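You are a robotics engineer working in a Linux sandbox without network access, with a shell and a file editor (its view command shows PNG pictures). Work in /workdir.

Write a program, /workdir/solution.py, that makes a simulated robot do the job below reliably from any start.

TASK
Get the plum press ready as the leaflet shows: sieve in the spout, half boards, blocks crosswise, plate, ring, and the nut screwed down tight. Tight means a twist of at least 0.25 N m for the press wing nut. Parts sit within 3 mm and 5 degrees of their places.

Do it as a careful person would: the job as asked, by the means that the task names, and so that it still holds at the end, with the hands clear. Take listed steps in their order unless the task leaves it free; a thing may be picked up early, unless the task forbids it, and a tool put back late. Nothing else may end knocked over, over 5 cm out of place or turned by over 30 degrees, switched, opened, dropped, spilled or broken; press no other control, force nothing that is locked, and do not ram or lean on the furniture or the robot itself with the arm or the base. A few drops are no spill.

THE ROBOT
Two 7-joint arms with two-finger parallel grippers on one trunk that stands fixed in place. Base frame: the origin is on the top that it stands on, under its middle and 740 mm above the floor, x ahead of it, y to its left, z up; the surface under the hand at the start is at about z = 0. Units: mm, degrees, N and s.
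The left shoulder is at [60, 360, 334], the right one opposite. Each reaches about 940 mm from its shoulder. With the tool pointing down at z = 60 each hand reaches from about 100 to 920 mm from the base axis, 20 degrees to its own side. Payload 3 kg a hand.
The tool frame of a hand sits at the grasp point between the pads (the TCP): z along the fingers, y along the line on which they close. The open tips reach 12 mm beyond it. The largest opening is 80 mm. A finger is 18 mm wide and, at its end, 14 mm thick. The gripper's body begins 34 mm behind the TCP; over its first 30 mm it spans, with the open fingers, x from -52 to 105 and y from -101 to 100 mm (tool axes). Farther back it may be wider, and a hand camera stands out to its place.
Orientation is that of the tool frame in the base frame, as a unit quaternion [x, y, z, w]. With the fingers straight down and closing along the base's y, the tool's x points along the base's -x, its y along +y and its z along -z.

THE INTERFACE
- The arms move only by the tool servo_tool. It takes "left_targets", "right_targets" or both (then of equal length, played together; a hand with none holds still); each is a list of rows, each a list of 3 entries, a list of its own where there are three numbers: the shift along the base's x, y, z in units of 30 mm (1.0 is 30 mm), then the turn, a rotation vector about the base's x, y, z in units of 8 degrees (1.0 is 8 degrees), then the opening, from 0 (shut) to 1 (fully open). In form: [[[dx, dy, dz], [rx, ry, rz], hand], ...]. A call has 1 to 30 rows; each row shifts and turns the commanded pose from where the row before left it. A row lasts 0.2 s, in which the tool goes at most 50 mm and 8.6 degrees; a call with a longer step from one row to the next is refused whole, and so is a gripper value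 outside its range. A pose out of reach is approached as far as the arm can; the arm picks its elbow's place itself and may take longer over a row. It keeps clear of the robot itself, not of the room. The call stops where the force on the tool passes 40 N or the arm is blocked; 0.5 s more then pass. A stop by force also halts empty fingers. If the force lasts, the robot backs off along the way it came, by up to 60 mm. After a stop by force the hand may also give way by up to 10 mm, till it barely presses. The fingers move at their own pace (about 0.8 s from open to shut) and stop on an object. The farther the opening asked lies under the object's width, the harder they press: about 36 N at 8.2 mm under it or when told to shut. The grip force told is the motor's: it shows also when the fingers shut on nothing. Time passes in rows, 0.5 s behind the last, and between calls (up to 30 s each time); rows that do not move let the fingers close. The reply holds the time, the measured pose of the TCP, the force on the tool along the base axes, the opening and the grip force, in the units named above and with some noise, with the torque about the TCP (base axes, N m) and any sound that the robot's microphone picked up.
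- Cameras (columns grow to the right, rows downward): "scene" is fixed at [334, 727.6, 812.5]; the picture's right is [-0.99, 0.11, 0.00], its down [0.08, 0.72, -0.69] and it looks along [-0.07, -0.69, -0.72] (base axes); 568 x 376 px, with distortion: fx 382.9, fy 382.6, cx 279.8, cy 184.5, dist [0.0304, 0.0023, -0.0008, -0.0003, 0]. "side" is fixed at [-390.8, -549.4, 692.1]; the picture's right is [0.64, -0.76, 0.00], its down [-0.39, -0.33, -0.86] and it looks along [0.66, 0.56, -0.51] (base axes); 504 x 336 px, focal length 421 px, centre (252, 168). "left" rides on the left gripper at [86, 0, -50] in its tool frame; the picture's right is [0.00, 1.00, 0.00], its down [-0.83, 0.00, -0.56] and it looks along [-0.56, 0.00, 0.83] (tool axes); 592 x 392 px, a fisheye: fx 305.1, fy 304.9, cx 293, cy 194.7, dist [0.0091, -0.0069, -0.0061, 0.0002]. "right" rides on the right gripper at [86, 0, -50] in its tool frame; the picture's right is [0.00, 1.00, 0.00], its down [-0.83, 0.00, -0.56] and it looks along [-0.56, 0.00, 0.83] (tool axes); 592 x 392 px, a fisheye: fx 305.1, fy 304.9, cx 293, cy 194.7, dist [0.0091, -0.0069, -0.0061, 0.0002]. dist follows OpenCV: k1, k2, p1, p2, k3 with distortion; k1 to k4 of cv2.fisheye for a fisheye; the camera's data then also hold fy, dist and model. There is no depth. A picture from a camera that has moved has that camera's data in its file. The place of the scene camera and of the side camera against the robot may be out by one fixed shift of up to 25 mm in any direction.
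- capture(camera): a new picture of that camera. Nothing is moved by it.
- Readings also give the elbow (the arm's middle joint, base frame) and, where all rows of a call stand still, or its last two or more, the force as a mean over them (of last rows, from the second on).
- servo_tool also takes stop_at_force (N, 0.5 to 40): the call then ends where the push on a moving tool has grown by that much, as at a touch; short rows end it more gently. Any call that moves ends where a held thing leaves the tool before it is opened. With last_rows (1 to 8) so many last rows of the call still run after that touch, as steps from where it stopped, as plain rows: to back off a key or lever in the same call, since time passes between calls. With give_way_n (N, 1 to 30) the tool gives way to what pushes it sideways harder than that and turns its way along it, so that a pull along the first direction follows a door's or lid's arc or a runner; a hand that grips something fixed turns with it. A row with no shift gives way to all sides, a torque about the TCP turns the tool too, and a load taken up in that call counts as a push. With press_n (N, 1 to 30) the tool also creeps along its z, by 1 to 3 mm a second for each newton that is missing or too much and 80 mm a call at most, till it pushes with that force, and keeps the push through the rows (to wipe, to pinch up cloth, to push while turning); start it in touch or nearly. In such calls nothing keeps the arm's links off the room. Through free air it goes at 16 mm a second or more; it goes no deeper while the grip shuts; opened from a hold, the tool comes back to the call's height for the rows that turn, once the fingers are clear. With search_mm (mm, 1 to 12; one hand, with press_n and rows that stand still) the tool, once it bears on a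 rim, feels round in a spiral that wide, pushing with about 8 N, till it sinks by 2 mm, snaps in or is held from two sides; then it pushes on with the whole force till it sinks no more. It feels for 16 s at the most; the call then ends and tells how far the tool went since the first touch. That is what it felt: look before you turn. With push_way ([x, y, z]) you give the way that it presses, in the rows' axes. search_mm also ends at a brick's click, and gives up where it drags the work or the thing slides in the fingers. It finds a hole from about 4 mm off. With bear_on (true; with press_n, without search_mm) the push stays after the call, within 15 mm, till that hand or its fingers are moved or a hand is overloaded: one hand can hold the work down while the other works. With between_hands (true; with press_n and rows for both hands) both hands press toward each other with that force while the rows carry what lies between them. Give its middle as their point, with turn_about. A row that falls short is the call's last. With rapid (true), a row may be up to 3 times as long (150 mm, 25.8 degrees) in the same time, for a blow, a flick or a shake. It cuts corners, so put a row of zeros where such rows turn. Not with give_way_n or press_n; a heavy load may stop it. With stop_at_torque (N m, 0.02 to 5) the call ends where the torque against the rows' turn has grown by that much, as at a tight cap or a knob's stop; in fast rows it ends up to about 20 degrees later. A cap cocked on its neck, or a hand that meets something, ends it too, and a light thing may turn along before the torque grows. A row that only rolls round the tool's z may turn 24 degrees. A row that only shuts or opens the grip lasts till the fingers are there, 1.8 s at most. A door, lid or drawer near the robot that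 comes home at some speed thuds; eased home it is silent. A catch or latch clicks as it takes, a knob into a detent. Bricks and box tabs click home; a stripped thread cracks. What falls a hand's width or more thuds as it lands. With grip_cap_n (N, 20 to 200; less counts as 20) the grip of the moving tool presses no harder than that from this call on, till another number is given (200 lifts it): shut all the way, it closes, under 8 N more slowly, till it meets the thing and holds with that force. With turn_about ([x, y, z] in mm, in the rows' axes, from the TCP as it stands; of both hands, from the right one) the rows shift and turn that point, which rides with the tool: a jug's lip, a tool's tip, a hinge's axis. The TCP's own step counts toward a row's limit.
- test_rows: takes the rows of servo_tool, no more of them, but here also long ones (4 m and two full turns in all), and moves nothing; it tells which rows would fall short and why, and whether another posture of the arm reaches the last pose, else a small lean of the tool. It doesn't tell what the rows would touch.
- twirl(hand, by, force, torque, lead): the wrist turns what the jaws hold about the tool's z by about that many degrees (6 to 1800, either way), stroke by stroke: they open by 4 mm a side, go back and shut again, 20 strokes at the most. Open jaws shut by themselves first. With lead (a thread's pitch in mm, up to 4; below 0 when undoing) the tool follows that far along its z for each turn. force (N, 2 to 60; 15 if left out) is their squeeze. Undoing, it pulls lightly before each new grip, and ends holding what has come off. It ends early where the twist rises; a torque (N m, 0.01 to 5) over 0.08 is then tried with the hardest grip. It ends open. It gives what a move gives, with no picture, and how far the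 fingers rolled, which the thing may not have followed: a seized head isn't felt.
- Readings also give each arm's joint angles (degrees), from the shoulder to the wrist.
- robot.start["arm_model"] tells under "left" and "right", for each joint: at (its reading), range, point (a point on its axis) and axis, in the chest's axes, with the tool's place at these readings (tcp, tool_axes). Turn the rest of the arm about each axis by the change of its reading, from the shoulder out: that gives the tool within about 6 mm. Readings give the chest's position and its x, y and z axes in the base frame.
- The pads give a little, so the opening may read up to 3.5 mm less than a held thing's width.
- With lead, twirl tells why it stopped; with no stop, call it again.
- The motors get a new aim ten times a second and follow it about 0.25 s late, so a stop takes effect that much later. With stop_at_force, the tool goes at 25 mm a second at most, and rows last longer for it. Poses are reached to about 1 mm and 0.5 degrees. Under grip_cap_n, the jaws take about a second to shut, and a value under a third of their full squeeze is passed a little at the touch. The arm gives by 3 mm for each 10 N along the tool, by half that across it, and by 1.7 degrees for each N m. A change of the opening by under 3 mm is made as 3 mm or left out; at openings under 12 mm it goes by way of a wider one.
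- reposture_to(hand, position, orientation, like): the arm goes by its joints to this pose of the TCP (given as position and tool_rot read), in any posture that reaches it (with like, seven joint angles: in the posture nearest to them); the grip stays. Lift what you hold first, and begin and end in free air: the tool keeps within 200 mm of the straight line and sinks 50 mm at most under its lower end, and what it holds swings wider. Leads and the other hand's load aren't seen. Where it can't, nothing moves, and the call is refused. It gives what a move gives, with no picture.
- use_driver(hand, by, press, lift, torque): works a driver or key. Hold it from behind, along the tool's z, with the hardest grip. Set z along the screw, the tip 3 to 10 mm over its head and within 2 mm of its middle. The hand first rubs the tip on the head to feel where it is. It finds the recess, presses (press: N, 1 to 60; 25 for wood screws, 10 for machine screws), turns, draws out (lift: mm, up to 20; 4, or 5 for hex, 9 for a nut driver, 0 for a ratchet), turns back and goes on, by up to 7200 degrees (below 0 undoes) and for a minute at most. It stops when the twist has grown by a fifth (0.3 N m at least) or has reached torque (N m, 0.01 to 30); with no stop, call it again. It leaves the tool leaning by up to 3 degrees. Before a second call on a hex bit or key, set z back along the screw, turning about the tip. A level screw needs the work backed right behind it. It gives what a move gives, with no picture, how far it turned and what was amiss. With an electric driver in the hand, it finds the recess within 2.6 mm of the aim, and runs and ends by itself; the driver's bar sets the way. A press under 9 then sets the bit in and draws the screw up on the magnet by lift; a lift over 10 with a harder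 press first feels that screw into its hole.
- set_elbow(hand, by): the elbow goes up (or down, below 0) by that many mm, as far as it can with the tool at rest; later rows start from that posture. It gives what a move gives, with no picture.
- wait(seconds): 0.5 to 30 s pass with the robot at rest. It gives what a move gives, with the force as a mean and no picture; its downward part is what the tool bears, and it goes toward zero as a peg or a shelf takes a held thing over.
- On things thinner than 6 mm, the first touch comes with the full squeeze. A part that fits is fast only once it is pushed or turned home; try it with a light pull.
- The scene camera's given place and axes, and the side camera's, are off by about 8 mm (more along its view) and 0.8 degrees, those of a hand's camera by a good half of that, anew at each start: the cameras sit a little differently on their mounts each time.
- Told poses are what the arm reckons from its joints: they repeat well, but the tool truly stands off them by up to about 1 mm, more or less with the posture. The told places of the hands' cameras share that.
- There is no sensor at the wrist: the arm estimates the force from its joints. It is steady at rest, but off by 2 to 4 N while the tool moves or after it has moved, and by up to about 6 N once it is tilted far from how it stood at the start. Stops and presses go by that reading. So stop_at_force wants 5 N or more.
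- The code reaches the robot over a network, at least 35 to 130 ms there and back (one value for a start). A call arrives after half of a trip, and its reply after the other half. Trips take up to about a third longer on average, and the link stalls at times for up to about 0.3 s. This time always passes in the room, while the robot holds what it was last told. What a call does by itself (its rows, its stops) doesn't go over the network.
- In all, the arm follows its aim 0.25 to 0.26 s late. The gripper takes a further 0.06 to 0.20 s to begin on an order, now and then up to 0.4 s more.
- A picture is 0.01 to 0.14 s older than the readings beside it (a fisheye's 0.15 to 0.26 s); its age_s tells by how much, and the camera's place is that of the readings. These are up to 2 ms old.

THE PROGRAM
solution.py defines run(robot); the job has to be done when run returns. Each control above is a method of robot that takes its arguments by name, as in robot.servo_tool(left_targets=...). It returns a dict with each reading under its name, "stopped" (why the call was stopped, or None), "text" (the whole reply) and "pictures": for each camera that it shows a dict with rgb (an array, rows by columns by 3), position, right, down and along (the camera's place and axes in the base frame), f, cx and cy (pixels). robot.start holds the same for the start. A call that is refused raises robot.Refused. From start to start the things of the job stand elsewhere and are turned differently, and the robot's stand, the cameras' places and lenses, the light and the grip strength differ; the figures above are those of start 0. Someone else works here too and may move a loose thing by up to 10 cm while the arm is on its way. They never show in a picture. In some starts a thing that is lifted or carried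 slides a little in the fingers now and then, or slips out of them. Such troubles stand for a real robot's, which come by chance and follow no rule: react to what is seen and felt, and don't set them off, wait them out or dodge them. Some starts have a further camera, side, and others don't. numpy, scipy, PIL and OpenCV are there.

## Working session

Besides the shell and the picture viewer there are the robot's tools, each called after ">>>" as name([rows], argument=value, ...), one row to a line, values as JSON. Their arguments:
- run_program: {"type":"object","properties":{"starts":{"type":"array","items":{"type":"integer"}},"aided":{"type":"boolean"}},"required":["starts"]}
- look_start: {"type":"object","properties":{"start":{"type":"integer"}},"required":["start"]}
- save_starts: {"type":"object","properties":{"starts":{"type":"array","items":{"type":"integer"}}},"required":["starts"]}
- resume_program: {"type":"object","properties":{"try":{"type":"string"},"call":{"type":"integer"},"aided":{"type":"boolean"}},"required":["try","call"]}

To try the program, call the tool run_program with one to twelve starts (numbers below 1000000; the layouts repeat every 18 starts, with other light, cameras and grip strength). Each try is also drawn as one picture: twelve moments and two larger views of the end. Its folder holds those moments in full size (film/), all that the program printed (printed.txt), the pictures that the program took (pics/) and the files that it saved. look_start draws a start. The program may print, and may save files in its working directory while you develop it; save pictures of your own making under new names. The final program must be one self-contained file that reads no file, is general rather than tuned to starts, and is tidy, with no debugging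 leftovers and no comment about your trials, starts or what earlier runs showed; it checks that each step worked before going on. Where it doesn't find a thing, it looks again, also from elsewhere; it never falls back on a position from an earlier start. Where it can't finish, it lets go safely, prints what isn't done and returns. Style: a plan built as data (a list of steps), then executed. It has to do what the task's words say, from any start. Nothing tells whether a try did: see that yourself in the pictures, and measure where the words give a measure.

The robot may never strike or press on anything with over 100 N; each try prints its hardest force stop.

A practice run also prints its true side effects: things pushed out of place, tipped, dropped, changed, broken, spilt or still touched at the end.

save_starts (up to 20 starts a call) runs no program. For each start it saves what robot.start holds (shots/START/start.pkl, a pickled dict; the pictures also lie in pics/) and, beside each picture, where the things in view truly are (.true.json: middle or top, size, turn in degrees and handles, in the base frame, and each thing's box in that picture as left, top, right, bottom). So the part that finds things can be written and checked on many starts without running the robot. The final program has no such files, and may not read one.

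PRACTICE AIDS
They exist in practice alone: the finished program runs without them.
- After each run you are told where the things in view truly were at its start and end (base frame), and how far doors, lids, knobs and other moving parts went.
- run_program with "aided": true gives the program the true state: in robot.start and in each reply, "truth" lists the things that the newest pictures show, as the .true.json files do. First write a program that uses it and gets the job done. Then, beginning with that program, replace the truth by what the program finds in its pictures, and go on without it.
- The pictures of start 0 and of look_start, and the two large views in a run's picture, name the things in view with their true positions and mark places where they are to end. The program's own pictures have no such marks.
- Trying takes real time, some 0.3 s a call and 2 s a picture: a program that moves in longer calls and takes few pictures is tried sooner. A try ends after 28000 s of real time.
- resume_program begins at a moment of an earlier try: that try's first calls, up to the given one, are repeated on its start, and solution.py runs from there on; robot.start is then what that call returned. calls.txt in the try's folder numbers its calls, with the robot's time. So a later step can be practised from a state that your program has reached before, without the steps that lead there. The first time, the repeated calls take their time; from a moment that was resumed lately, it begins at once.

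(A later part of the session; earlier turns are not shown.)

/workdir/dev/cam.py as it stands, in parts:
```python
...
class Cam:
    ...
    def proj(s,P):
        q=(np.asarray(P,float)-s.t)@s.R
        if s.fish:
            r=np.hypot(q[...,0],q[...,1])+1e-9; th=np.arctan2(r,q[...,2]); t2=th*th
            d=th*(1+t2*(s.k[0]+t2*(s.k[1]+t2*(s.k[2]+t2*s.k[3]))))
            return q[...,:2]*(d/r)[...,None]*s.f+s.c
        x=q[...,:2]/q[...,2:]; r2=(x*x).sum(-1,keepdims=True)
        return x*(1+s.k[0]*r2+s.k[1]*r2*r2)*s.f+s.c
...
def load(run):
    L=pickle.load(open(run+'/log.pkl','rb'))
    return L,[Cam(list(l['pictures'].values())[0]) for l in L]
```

View /workdir/tmp/m.png

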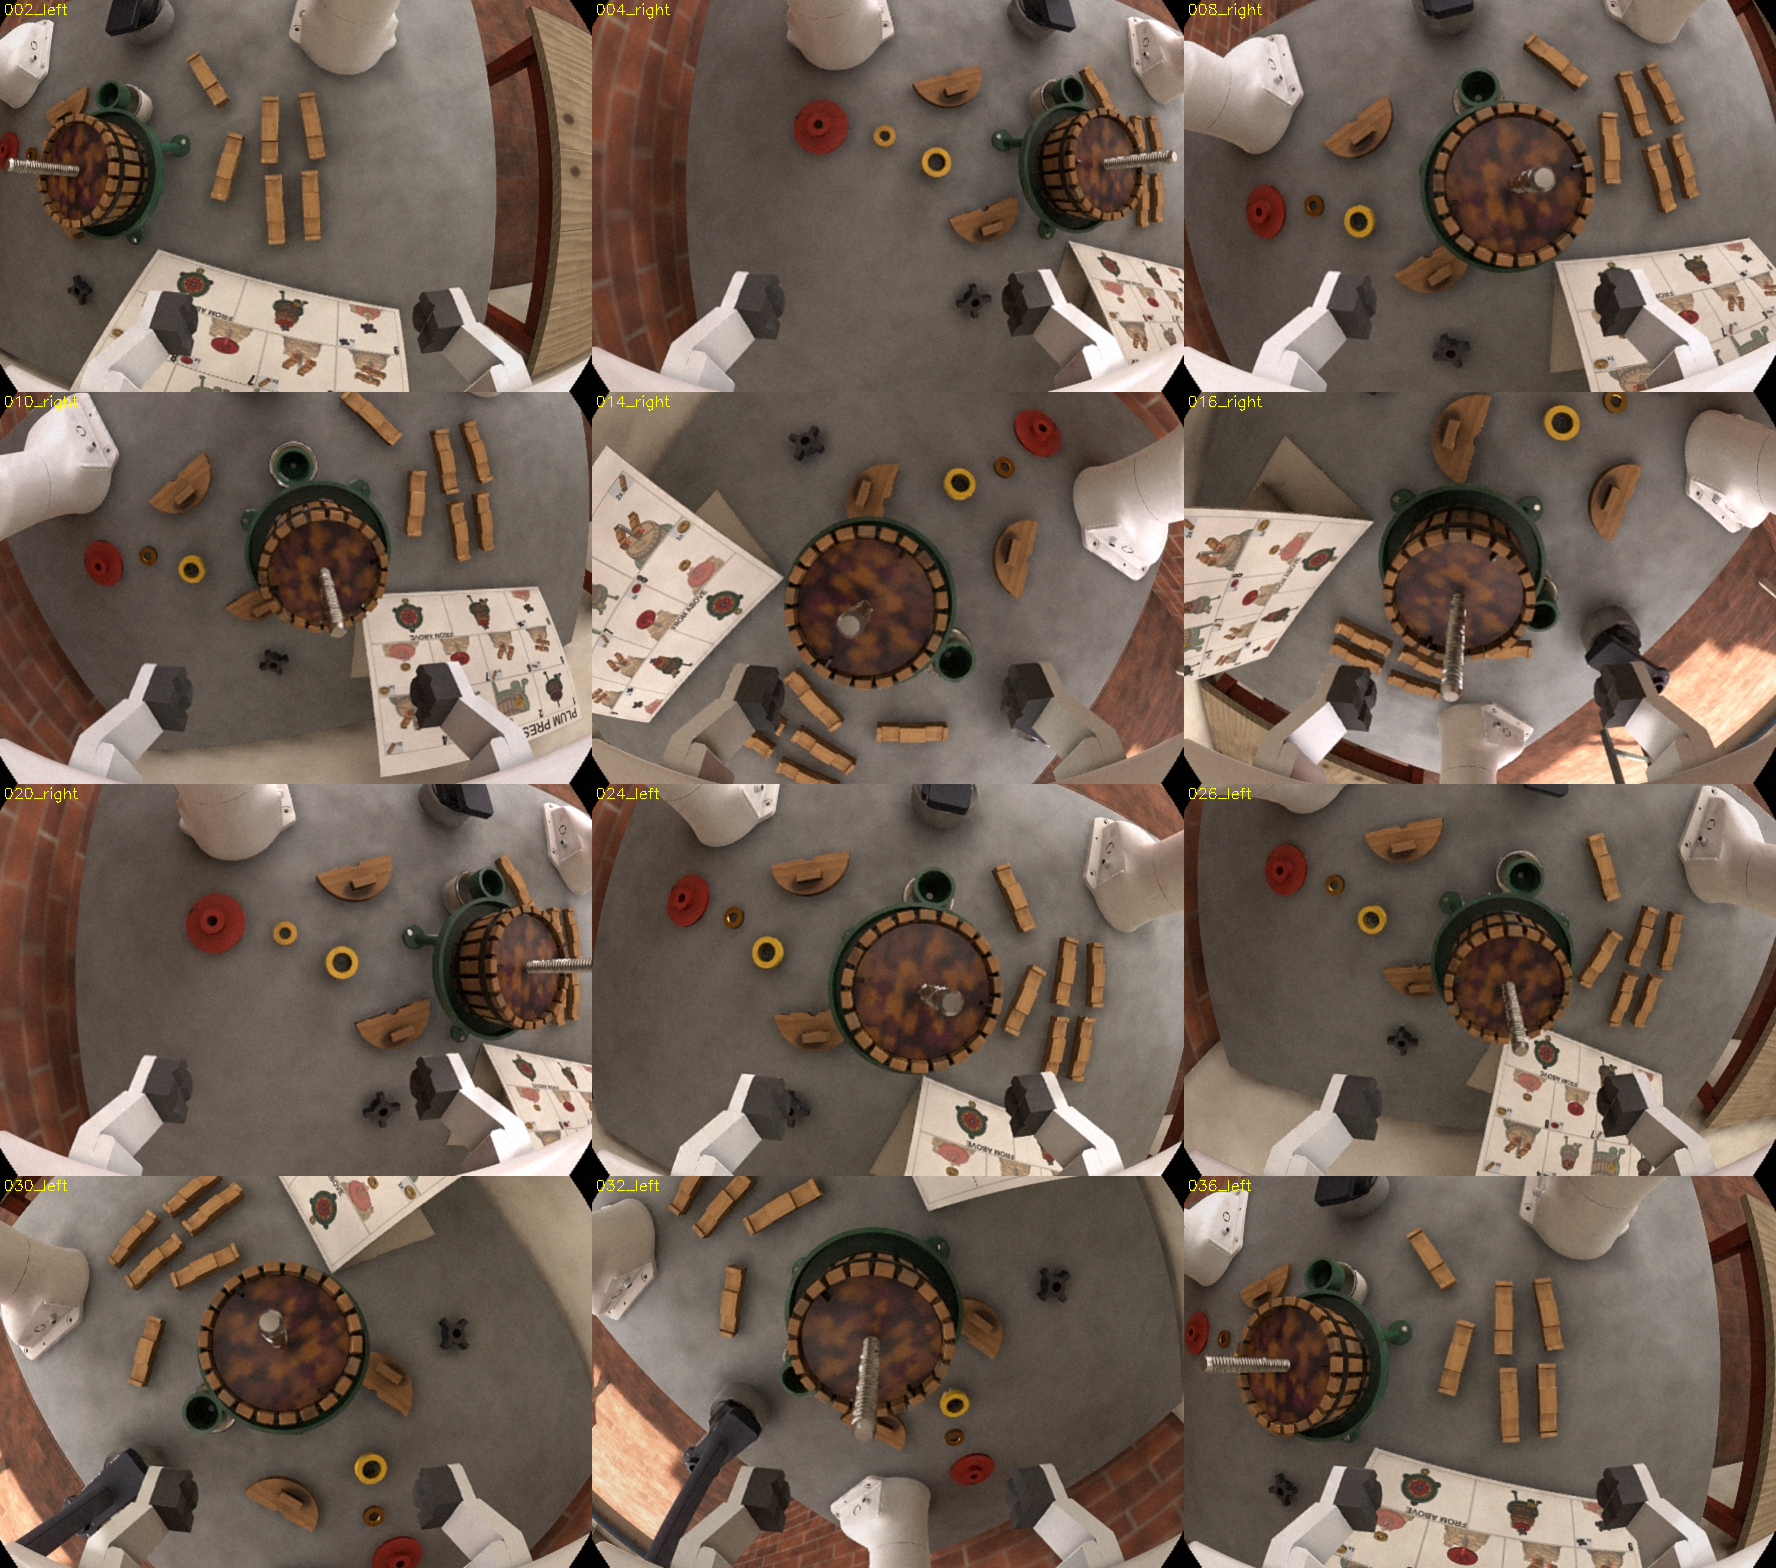

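View /workdir/tmp/m2.png

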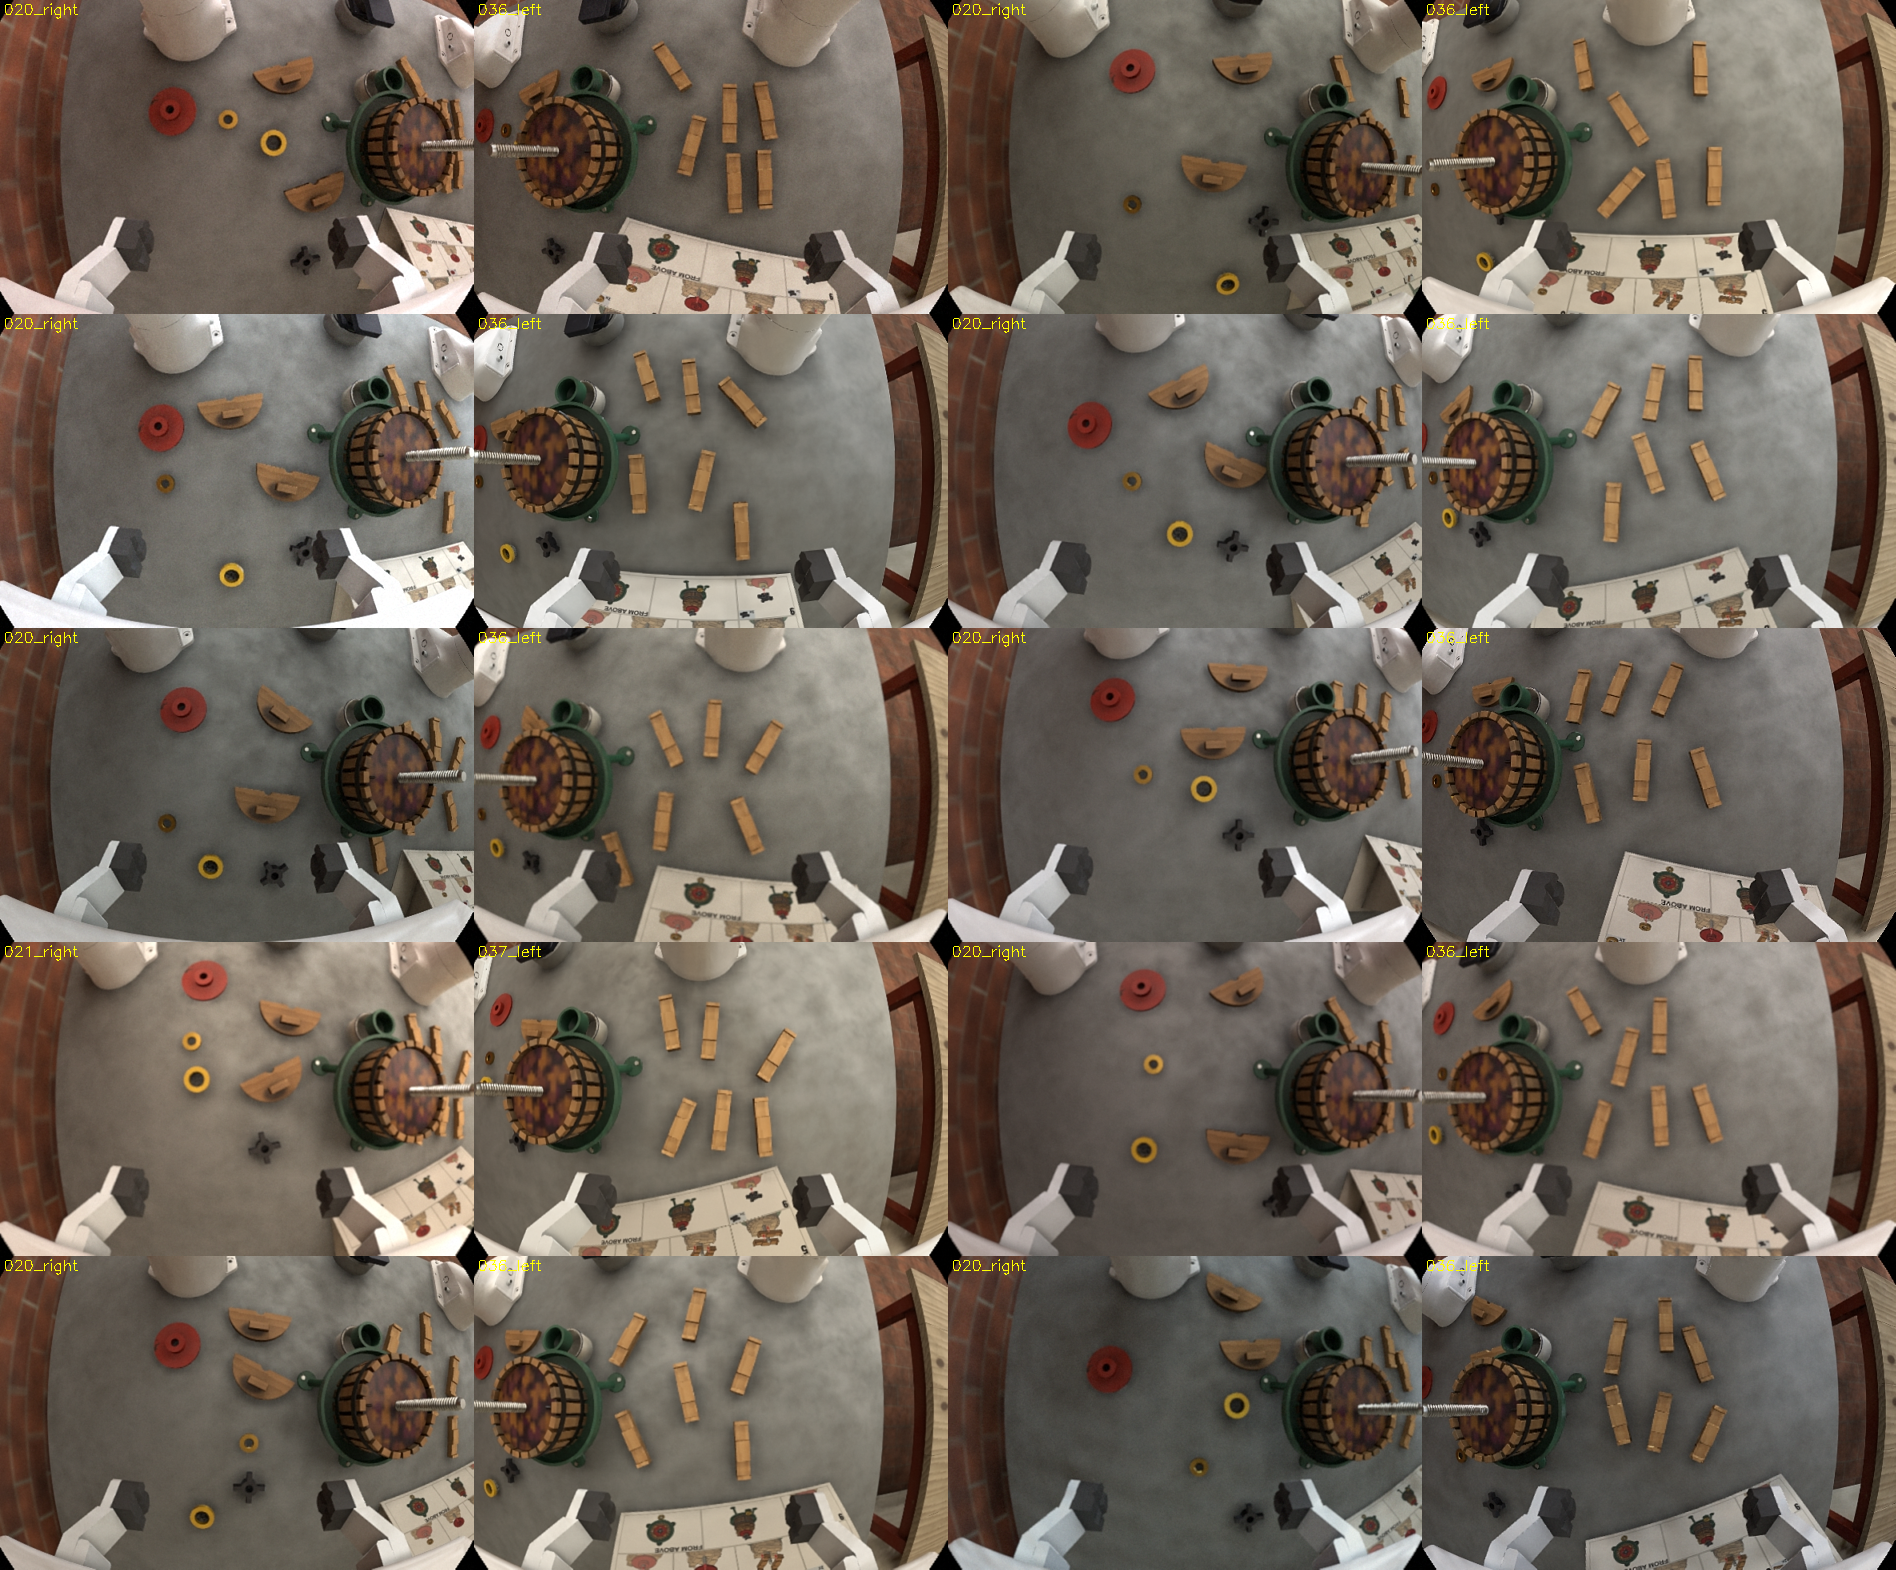

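```bash
cd /workdir; mkdir -p src; cat > src/a_geometry.py <<'E'
"""Gets the plum press ready: sieve, half boards, crossed blocks, plate, ring and a tight nut.

Everything is found with the hand cameras, by fitting the edges of solid models to the pictures.
The same models keep the hands clear of things.  Units: mm, degrees, N.  Poses are 4x4 matrices.
"""
from dataclasses import dataclass, field
from functools import lru_cache
from itertools import product

import cv2
import numpy as np
from scipy.spatial.transform import Rotation

# ---------------------------------------------------------------- geometry


def pose(at=(0, 0, 0), yaw=0.0, tilt=0.0, roll=0.0):
    frame = np.eye(4)
    frame[:3, :3] = Rotation.from_euler("ZYX", [yaw, tilt, roll], degrees=True).as_matrix()
    frame[:3, 3] = at
    return frame


def twist(six):
    """The pose given by a shift and a rotation vector."""
    frame = np.eye(4)
    frame[:3, :3] = Rotation.from_rotvec(six[3:], degrees=True).as_matrix()
    frame[:3, 3] = six[:3]
    return frame


def between(a, b):
    """Shift and rotation vector, in the base's axes, that lead from pose a to pose b."""
    turn = Rotation.from_matrix(b[:3, :3] @ a[:3, :3].T).as_rotvec(degrees=True)
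    return b[:3, 3] - a[:3, 3], turn


def shifted(frame, x=0.0, y=0.0, z=0.0):
    return pose((x, y, z)) @ frame


def put(frame, points):
    return points @ frame[:3, :3].T + frame[:3, 3]


def norm(v):
    return np.linalg.norm(v, axis=-1)


def unit(v):
    return v / (norm(v)[..., None] + 1e-12)


def bearing(v):
    return np.degrees(np.arctan2(v[1], v[0]))


def wrap(angle, middle=0.0):
    return (angle - middle + 180) % 360 - 180 + middle


def arc(radius, start, end, count):
    a = np.radians(np.linspace(start, end, count))
    return radius * np.c_[np.cos(a), np.sin(a)]


def rect(x0, x1, y0, y1, yaw=0.0):
    return np.array([[x0, y0], [x1, y0], [x1, y1], [x0, y1]]) @ pose(yaw=yaw)[:2, :2].T


inv = np.linalg.inv
UP = np.array([0.0, 0.0, 1.0])
FAR = 60.0  # gaps wider than this are all alike


class Prism:
    """Closed outlines drawn out along z.  `show` names the edges that can be seen:
    t(op), b(ottom), u(pright)."""

    def __init__(self, loops, bottom, top, frame=None, show="tbu"):
        self.loops = [np.array(loop, float) for loop in loops]
        self.bottom, self.top, self.show = bottom, top, show
        self.frame = np.eye(4) if frame is None else frame
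        self.back = inv(self.frame)
        self.corners = np.vstack(self.loops)
        self.sides = np.vstack([np.roll(loop, -1, 0) - loop for loop in self.loops])
        self.low = np.r_[self.corners.min(0), bottom]
        self.high = np.r_[self.corners.max(0), top]

    def crossings(self, start, way):
        """For rays in the plane: how far along each side is met, and whether it is met."""
        wx, wy = self.corners[:, 0] - start[:, :1], self.corners[:, 1] - start[:, 1:2]
        ex, ey = self.sides.T
        det = way[:, :1] * ey - way[:, 1:2] * ex + 1e-15
        on_side = (wx * way[:, 1:2] - wy * way[:, :1]) / det
        return (wx * ey - wy * ex) / det, (on_side >= 0) & (on_side < 1)

    def hides(self, points, eye):
        points = put(self.back, points)
        way = put(self.back, eye) - points + 1e-7
        a, b = (self.low - points) / way, (self.high - points) / way
        enter = np.maximum(np.minimum(a, b).max(1) - 1e-6, 0)
        leave = np.minimum(np.maximum(a, b).min(1) + 1e-6, 1)
        hidden = leave > enter
        along, met = self.crossings(points[hidden], way[hidden])
        met &= along > enter[hidden, None]
        hidden[hidden] = (met.sum(1) % 2 == 1) | (met & (along < leave[hidden, None])).any(1)
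        return hidden

    def flat_distance(self, xy):
        w = xy[:, None] - self.corners
        share = np.clip((w * self.sides).sum(2) / (self.sides ** 2).sum(1), 0, 1)
        along, met = self.crossings(xy, np.array([[0.8, 0.6001]]))
        inside = (met & (along > 0)).sum(1) % 2
        return norm(w - share[..., None] * self.sides).min(1) * (1 - 2 * inside)

    def distance(self, points, exact_within):
        """Signed distance; that of the bounding box where this is large anyway."""
        points = put(self.back, points)
        beyond = np.maximum(self.low - points, points - self.high)
        gap = norm(np.maximum(beyond, 0))
        near = gap < exact_within
        both = np.c_[self.flat_distance(points[near, :2]), beyond[near, 2]]
        gap[near] = norm(np.maximum(both, 0)) + np.minimum(both.max(1), 0)
        return gap

    def edges(self, step):
        """Points on the edges: place, direction and the normals of the two faces."""
        def spread(length):
            count = max(1, round(length / step))
            return (np.arange(count) + 0.5) / count

        rows = []
        for loop in self.loops:
            sides = np.roll(loop, -1, 0) - loop
            way = np.c_[unit(sides), np.zeros(len(loop))]
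            out = np.cross(way, UP)
            for i, corner in enumerate(loop):
                for mark, z, face in (("t", self.top, UP), ("b", self.bottom, -UP)):
                    if mark in self.show:
                        rows += [[[*(corner + s * sides[i]), z], way[i], out[i], face]
                                 for s in spread(norm(sides[i]))]
                if "u" in self.show and np.cross(way[i - 1], way[i])[2] > 0:
                    rows += [[[*corner, self.bottom + s * (self.top - self.bottom)], UP, out[i - 1], out[i]]
                             for s in spread(self.top - self.bottom)]
        rows = np.array(rows, float).reshape(-1, 4, 3) @ self.frame[:3, :3].T
        rows[:, 0] += self.frame[:3, 3]
        return rows


class Tube(Prism):
    def __init__(self, radius, bore, bottom, top, at=(0, 0), show="tbu"):
        count = int(24 + 0.6 * radius)
        loops = [arc(radius, 0, 360, count)[:-1]] + [arc(bore, 360, 0, count)[:-1]] * (bore > 0)
        super().__init__(loops, bottom, top, pose((*at, 0)), show)
        self.radius, self.bore = radius, bore or -FAR

    def flat_distance(self, xy):
        return np.maximum(norm(xy) - self.radius, self.bore - norm(xy))


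class Shape:
    """A solid made of prisms, with the points of its outer edges."""

    def __init__(self, prisms, step=3.0):
        self.prisms = prisms
        rows = np.vstack([prism.edges(step) for prism in prisms])
        rounded = (rows[:, 2] * rows[:, 3]).sum(1) > 0.9
        keep = np.ones(len(rows), bool)
        for a, b in ((1, 1), (1, -1), (-1, 1)):
            beside = rows[:, 0] + 0.3 * (a * rows[:, 2] + b * rows[:, 3])
            keep &= (self.distance(beside) > 0) | (rounded & (a != b))
        self.points, self.ways, self.face_a, self.face_b = rows[keep].transpose(1, 0, 2)
        self.rounded = rounded[keep]
        hull = np.vstack([put(p.frame, np.array(list(product(*zip(p.low, p.high))))) for p in prisms])
        self.low, self.high = hull.min(0), hull.max(0)
        self.middle = (self.low + self.high) / 2

    def distance(self, points, exact_within=FAR):
        return np.min([prism.distance(points, exact_within) for prism in self.prisms], 0)

    def hides(self, points, eye):
        return np.any([prism.hides(points, eye) for prism in self.prisms], 0)

    def visible(self, eye):
        """Indices of the edge points that show from the eye."""
        to_eye = unit(eye - self.points)
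        a, b = (to_eye * self.face_a).sum(1), (to_eye * self.face_b).sum(1)
        facing = np.where(self.rounded, a * b < 0, np.maximum(a, b) > 0)
        index = np.flatnonzero(facing & (np.abs((to_eye * self.ways).sum(1)) < 0.93))
        return index[~self.hides((self.points + 0.3 * (self.face_a + self.face_b))[index], eye)]


@dataclass(eq=False)
class Body:
    shape: Shape
    pose: np.ndarray

    @property
    def middle(self):
        return put(self.pose, self.shape.middle)

    def hides(self, points, eye):
        back = inv(self.pose)
        return self.shape.hides(put(back, points), put(back, eye))

    def distance(self, points, exact_within=FAR):
        points = put(inv(self.pose), points)
        gap = norm(np.maximum(np.maximum(self.shape.low - points, points - self.shape.high), 0))
        near = gap < exact_within
        gap[near] = self.shape.distance(points[near], exact_within)
        return gap


E
python - <<'E'
import pickle,numpy as np,glob,cv2
L=pickle.load(open('/workdir/runs/009_start0/log.pkl','rb'))
p=list(L[0]['pictures'].values())[0]
print({k:v for k,v in p.items() if k!='rgb'}); print(L[0]['left_tool_rot'],L[0]['left_position']); print(L[0]['truth'][:2] if isinstance(L[0]['truth'],list) else str(L[0]['truth'])[:600])
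s=pickle.load(open('/workdir/shots/0/start.pkl','rb')); print(s.keys()); print(s['arm_model']['left'])
E
```

```text
{'position': array([330.2, 280.1, 479.5]), 'right': array([ 5.0e-04,  1.0e+00, -2.4e-03]), 'down': array([ 1.0e+00, -5.0e-04,  6.6e-03]), 'along': array([ 0.0066, -0.0024, -1.    ]), 'f': 305.1, 'cx': 293.0, 'cy': 194.7, 'fy': 304.9, 'dist': array([ 0.0091, -0.0069, -0.0061,  0.0002]), 'model': 'fisheye', 'age_s': 0.191}
[0.0, 0.957, -0.002, -0.291] [373.5, 280.1, 390.2]
[{'name': 'half board', 'centre': [169.0, -170.0, 14.0], 'size': [121.0, 57.0, 28.0], 'yaw': -71.0, 'tilt': 0, 'foot_top_z': [0.0, 28.0]}, {'name': 'half board', 'centre': [388.0, -116.0, 14.0], 'size': [121.0, 57.0, 28.0], 'yaw': -73.0, 'tilt': 0, 'foot_top_z': [0.0, 28.0]}]
dict_keys(['stopped', 'text', 't', 'left_position', 'left_tool_rot', 'left_wrist_force', 'left_torque', 'left_width', 'left_grasp_force', 'left_joint angles', 'left_elbow', 'right_position', 'right_tool_rot', 'right_wrist_force', 'right_torque', 'right_width', 'right_grasp_force', 'right_joint angles', 'right_elbow', 'chest position', 'chest axes', 'pictures', 'arm_model'])
{'at': [4.8, -16.73, 5.6, 122.64, 1.66, 74.01, 9.73], 'range': [[-164.0, 164.0], [-99.0, 99.0], [-164.0, 164.0], [6.0, 174.0], [-164.0, 164.0], [-33.0, 179.0], [-209.0, 119.0]], 'point': [[60.0, 360.0, 0.0], [60.0, 360.0, 0.0], [-30.6, 367.6, 302.7], [47.1, 353.0, 326.3], [432.9, 284.6, 299.9], [432.9, 284.6, 299.9], [519.7, 269.8, 192.9]], 'axis': [[0.0, 0.0, -1.0], [0.0837, 0.9965, 0.0], [0.2868, -0.0241, -0.9577], [0.1763, 0.9839, 0.0281], [-0.9476, 0.162, 0.2753], [0.1685, 0.9857, 0.0002], [-0.0003, -0.0002, 1.0]], 'slides': [False, False, False, False, False, False, False], 'tcp': [519.7, 269.8, 92.9], 'tool_axes': [[-1.0, -0.0004, -0.0003],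 [-0.0004, 1.0, 0.0002], [0.0003, 0.0002, -1.0]]}
```

```bash
cd /workdir; cat > dev/logs.py <<'E'
import pickle,glob,numpy as np
def log(k):
    d=glob.glob(f'/workdir/runs/0[01][09]_start{k}')[0]
    return pickle.load(open(d+'/log.pkl','rb'))
PRESS=[(300,0),(350,150),(300,0),(350,-50),(350,50),(350,0),(350,150),(350,150),(350,-50),(350,-50),(350,0),(350,-150),(350,-50),(350,-50),(350,150),(300,0),(300,0),(350,-50)]
E
cat > tmp/col.py <<'E'
import sys; sys.path.insert(0,'dev')
from logs import *; from cam import Cam
import cv2
np.set_printoptions(precision=2,suppress=True,linewidth=200)
off={'half board':(10,0,14),'notched block':(0,0,22),'pressure plate':(30,0,7),'thrust ring':(13,0,9),'juice sieve':(18,0,29),'press wing nut':(11,0,24)}
acc={}
for k in range(18):
    L=log(k); tr={}
    for l in L:
        for t in l['truth']: tr[(t['name'],*t['centre'])]=t
    for i in (6,11):
        c=Cam(list(L[i]['pictures'].values())[0]); im=cv2.GaussianBlur(c.rgb.astype(np.float32),(0,0),1)+4
        mid=im[60:250,120:470].reshape(-1,3); grey=np.median(mid,0)
        n=im/grey; s=n.sum(2,keepdims=True); ch=n/s
        def at(P):
            u=c.proj(np.array(P,float)); 
            if not(5<u[0]<585 and 5<u[1]<270): return None
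            q=ch[int(u[1]+.5),int(u[0]+.5)]; return np.array([q[0]-q[1],q[1]-q[2],np.log(s[int(u[1]+.5),int(u[0]+.5),0]/3)])
        for t in tr.values():
            if t['name'] in off and np.hypot(*(np.array(t['centre'][:2])-c.t[:2]))<220:
                o=off[t['name']]; v=[at([t['centre'][0]+o[0]*np.cos(a),t['centre'][1]+o[0]*np.sin(a),o[2]]) for a in np.arange(0,6.2,.5)]
                v=[x for x in v if x is not None]
                if v: acc.setdefault(t['name'],[]).append(np.median(v,0))
        px,py=PRESS[k]
        for nm,r,z in (('stave',66,174),('tray',85,90),('plum',40,164)):
            v=[at([px+r*np.cos(a),py+r*np.sin(a),z]) for a in np.arange(-.6,.6,.1)+(np.pi/2 if i==11 else -np.pi/2)]
            v=[x for x in v if x is not None]
            if v: acc.setdefault(nm,[]).append(np.median(v,0))
        for t in tr.values():
            if 'leaf' in t['name'] and i==11:
                a=np.radians(t['yaw']+90); e=np.array([np.cos(a),np.sin(a),0]); f=np.array([-e[1],e[0],0])
                v=[at(np.array([*t['centre'][:2],20])-86*e+y*f) for y in range(-200,200,20)]; v=[x for x in v if x is not None]
                if v: acc.setdefault('paper',[]).append(np.median(v,0))
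        v=[at([x,y,0]) for x in range(150,550,20) for y in c.t[1]+np.arange(-100,100,20)]; v=np.array([x for x in v if x is not None])
        acc.setdefault('table',[]).append(np.percentile(v,30,0));acc['table'].append(np.percentile(v,70,0))
for n,v in acc.items(): v=np.array(v); print(n,len(v),'min',v.min(0),'med',np.median(v,0),'max',v.max(0))
E
python tmp/col.py
```

```text
half board 31 min [ 0.07  0.07 -0.33] med [0.08 0.08 0.  ] max [0.1  0.09 0.14]
pressure plate 15 min [ 0.25  0.01 -0.56] med [ 0.32  0.02 -0.36] max [ 0.36  0.03 -0.13]
thrust ring 17 min [ 0.01  0.04 -0.53] med [ 0.08  0.17 -0.05] max [0.11 0.18 0.45]
juice sieve 10 min [0.05 0.13 0.08] med [0.07 0.21 0.18] max [0.09 0.26 0.32]
stave 36 min [ 0.07  0.03 -0.72] med [ 0.1   0.08 -0.18] max [0.14 0.13 0.01]
tray 36 min [-0.11  0.03 -1.25] med [-0.09  0.04 -0.81] max [-0.07  0.06 -0.45]
plum 36 min [ 0.09 -0.02 -0.88] med [ 0.12  0.02 -0.47] max [ 0.16  0.07 -0.12]
table 72 min [-0.02 -0.03 -0.17] med [-0.01 -0.01  0.04] max [ 0.01 -0.    0.21]
notched block 101 min [ 0.07  0.06 -0.03] med [0.09 0.09 0.17] max [0.1  0.1  0.29]
press wing nut 7 min [-0.01 -0.02 -0.78] med [-0.   -0.01 -0.67] max [ 0.    0.   -0.53]
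```

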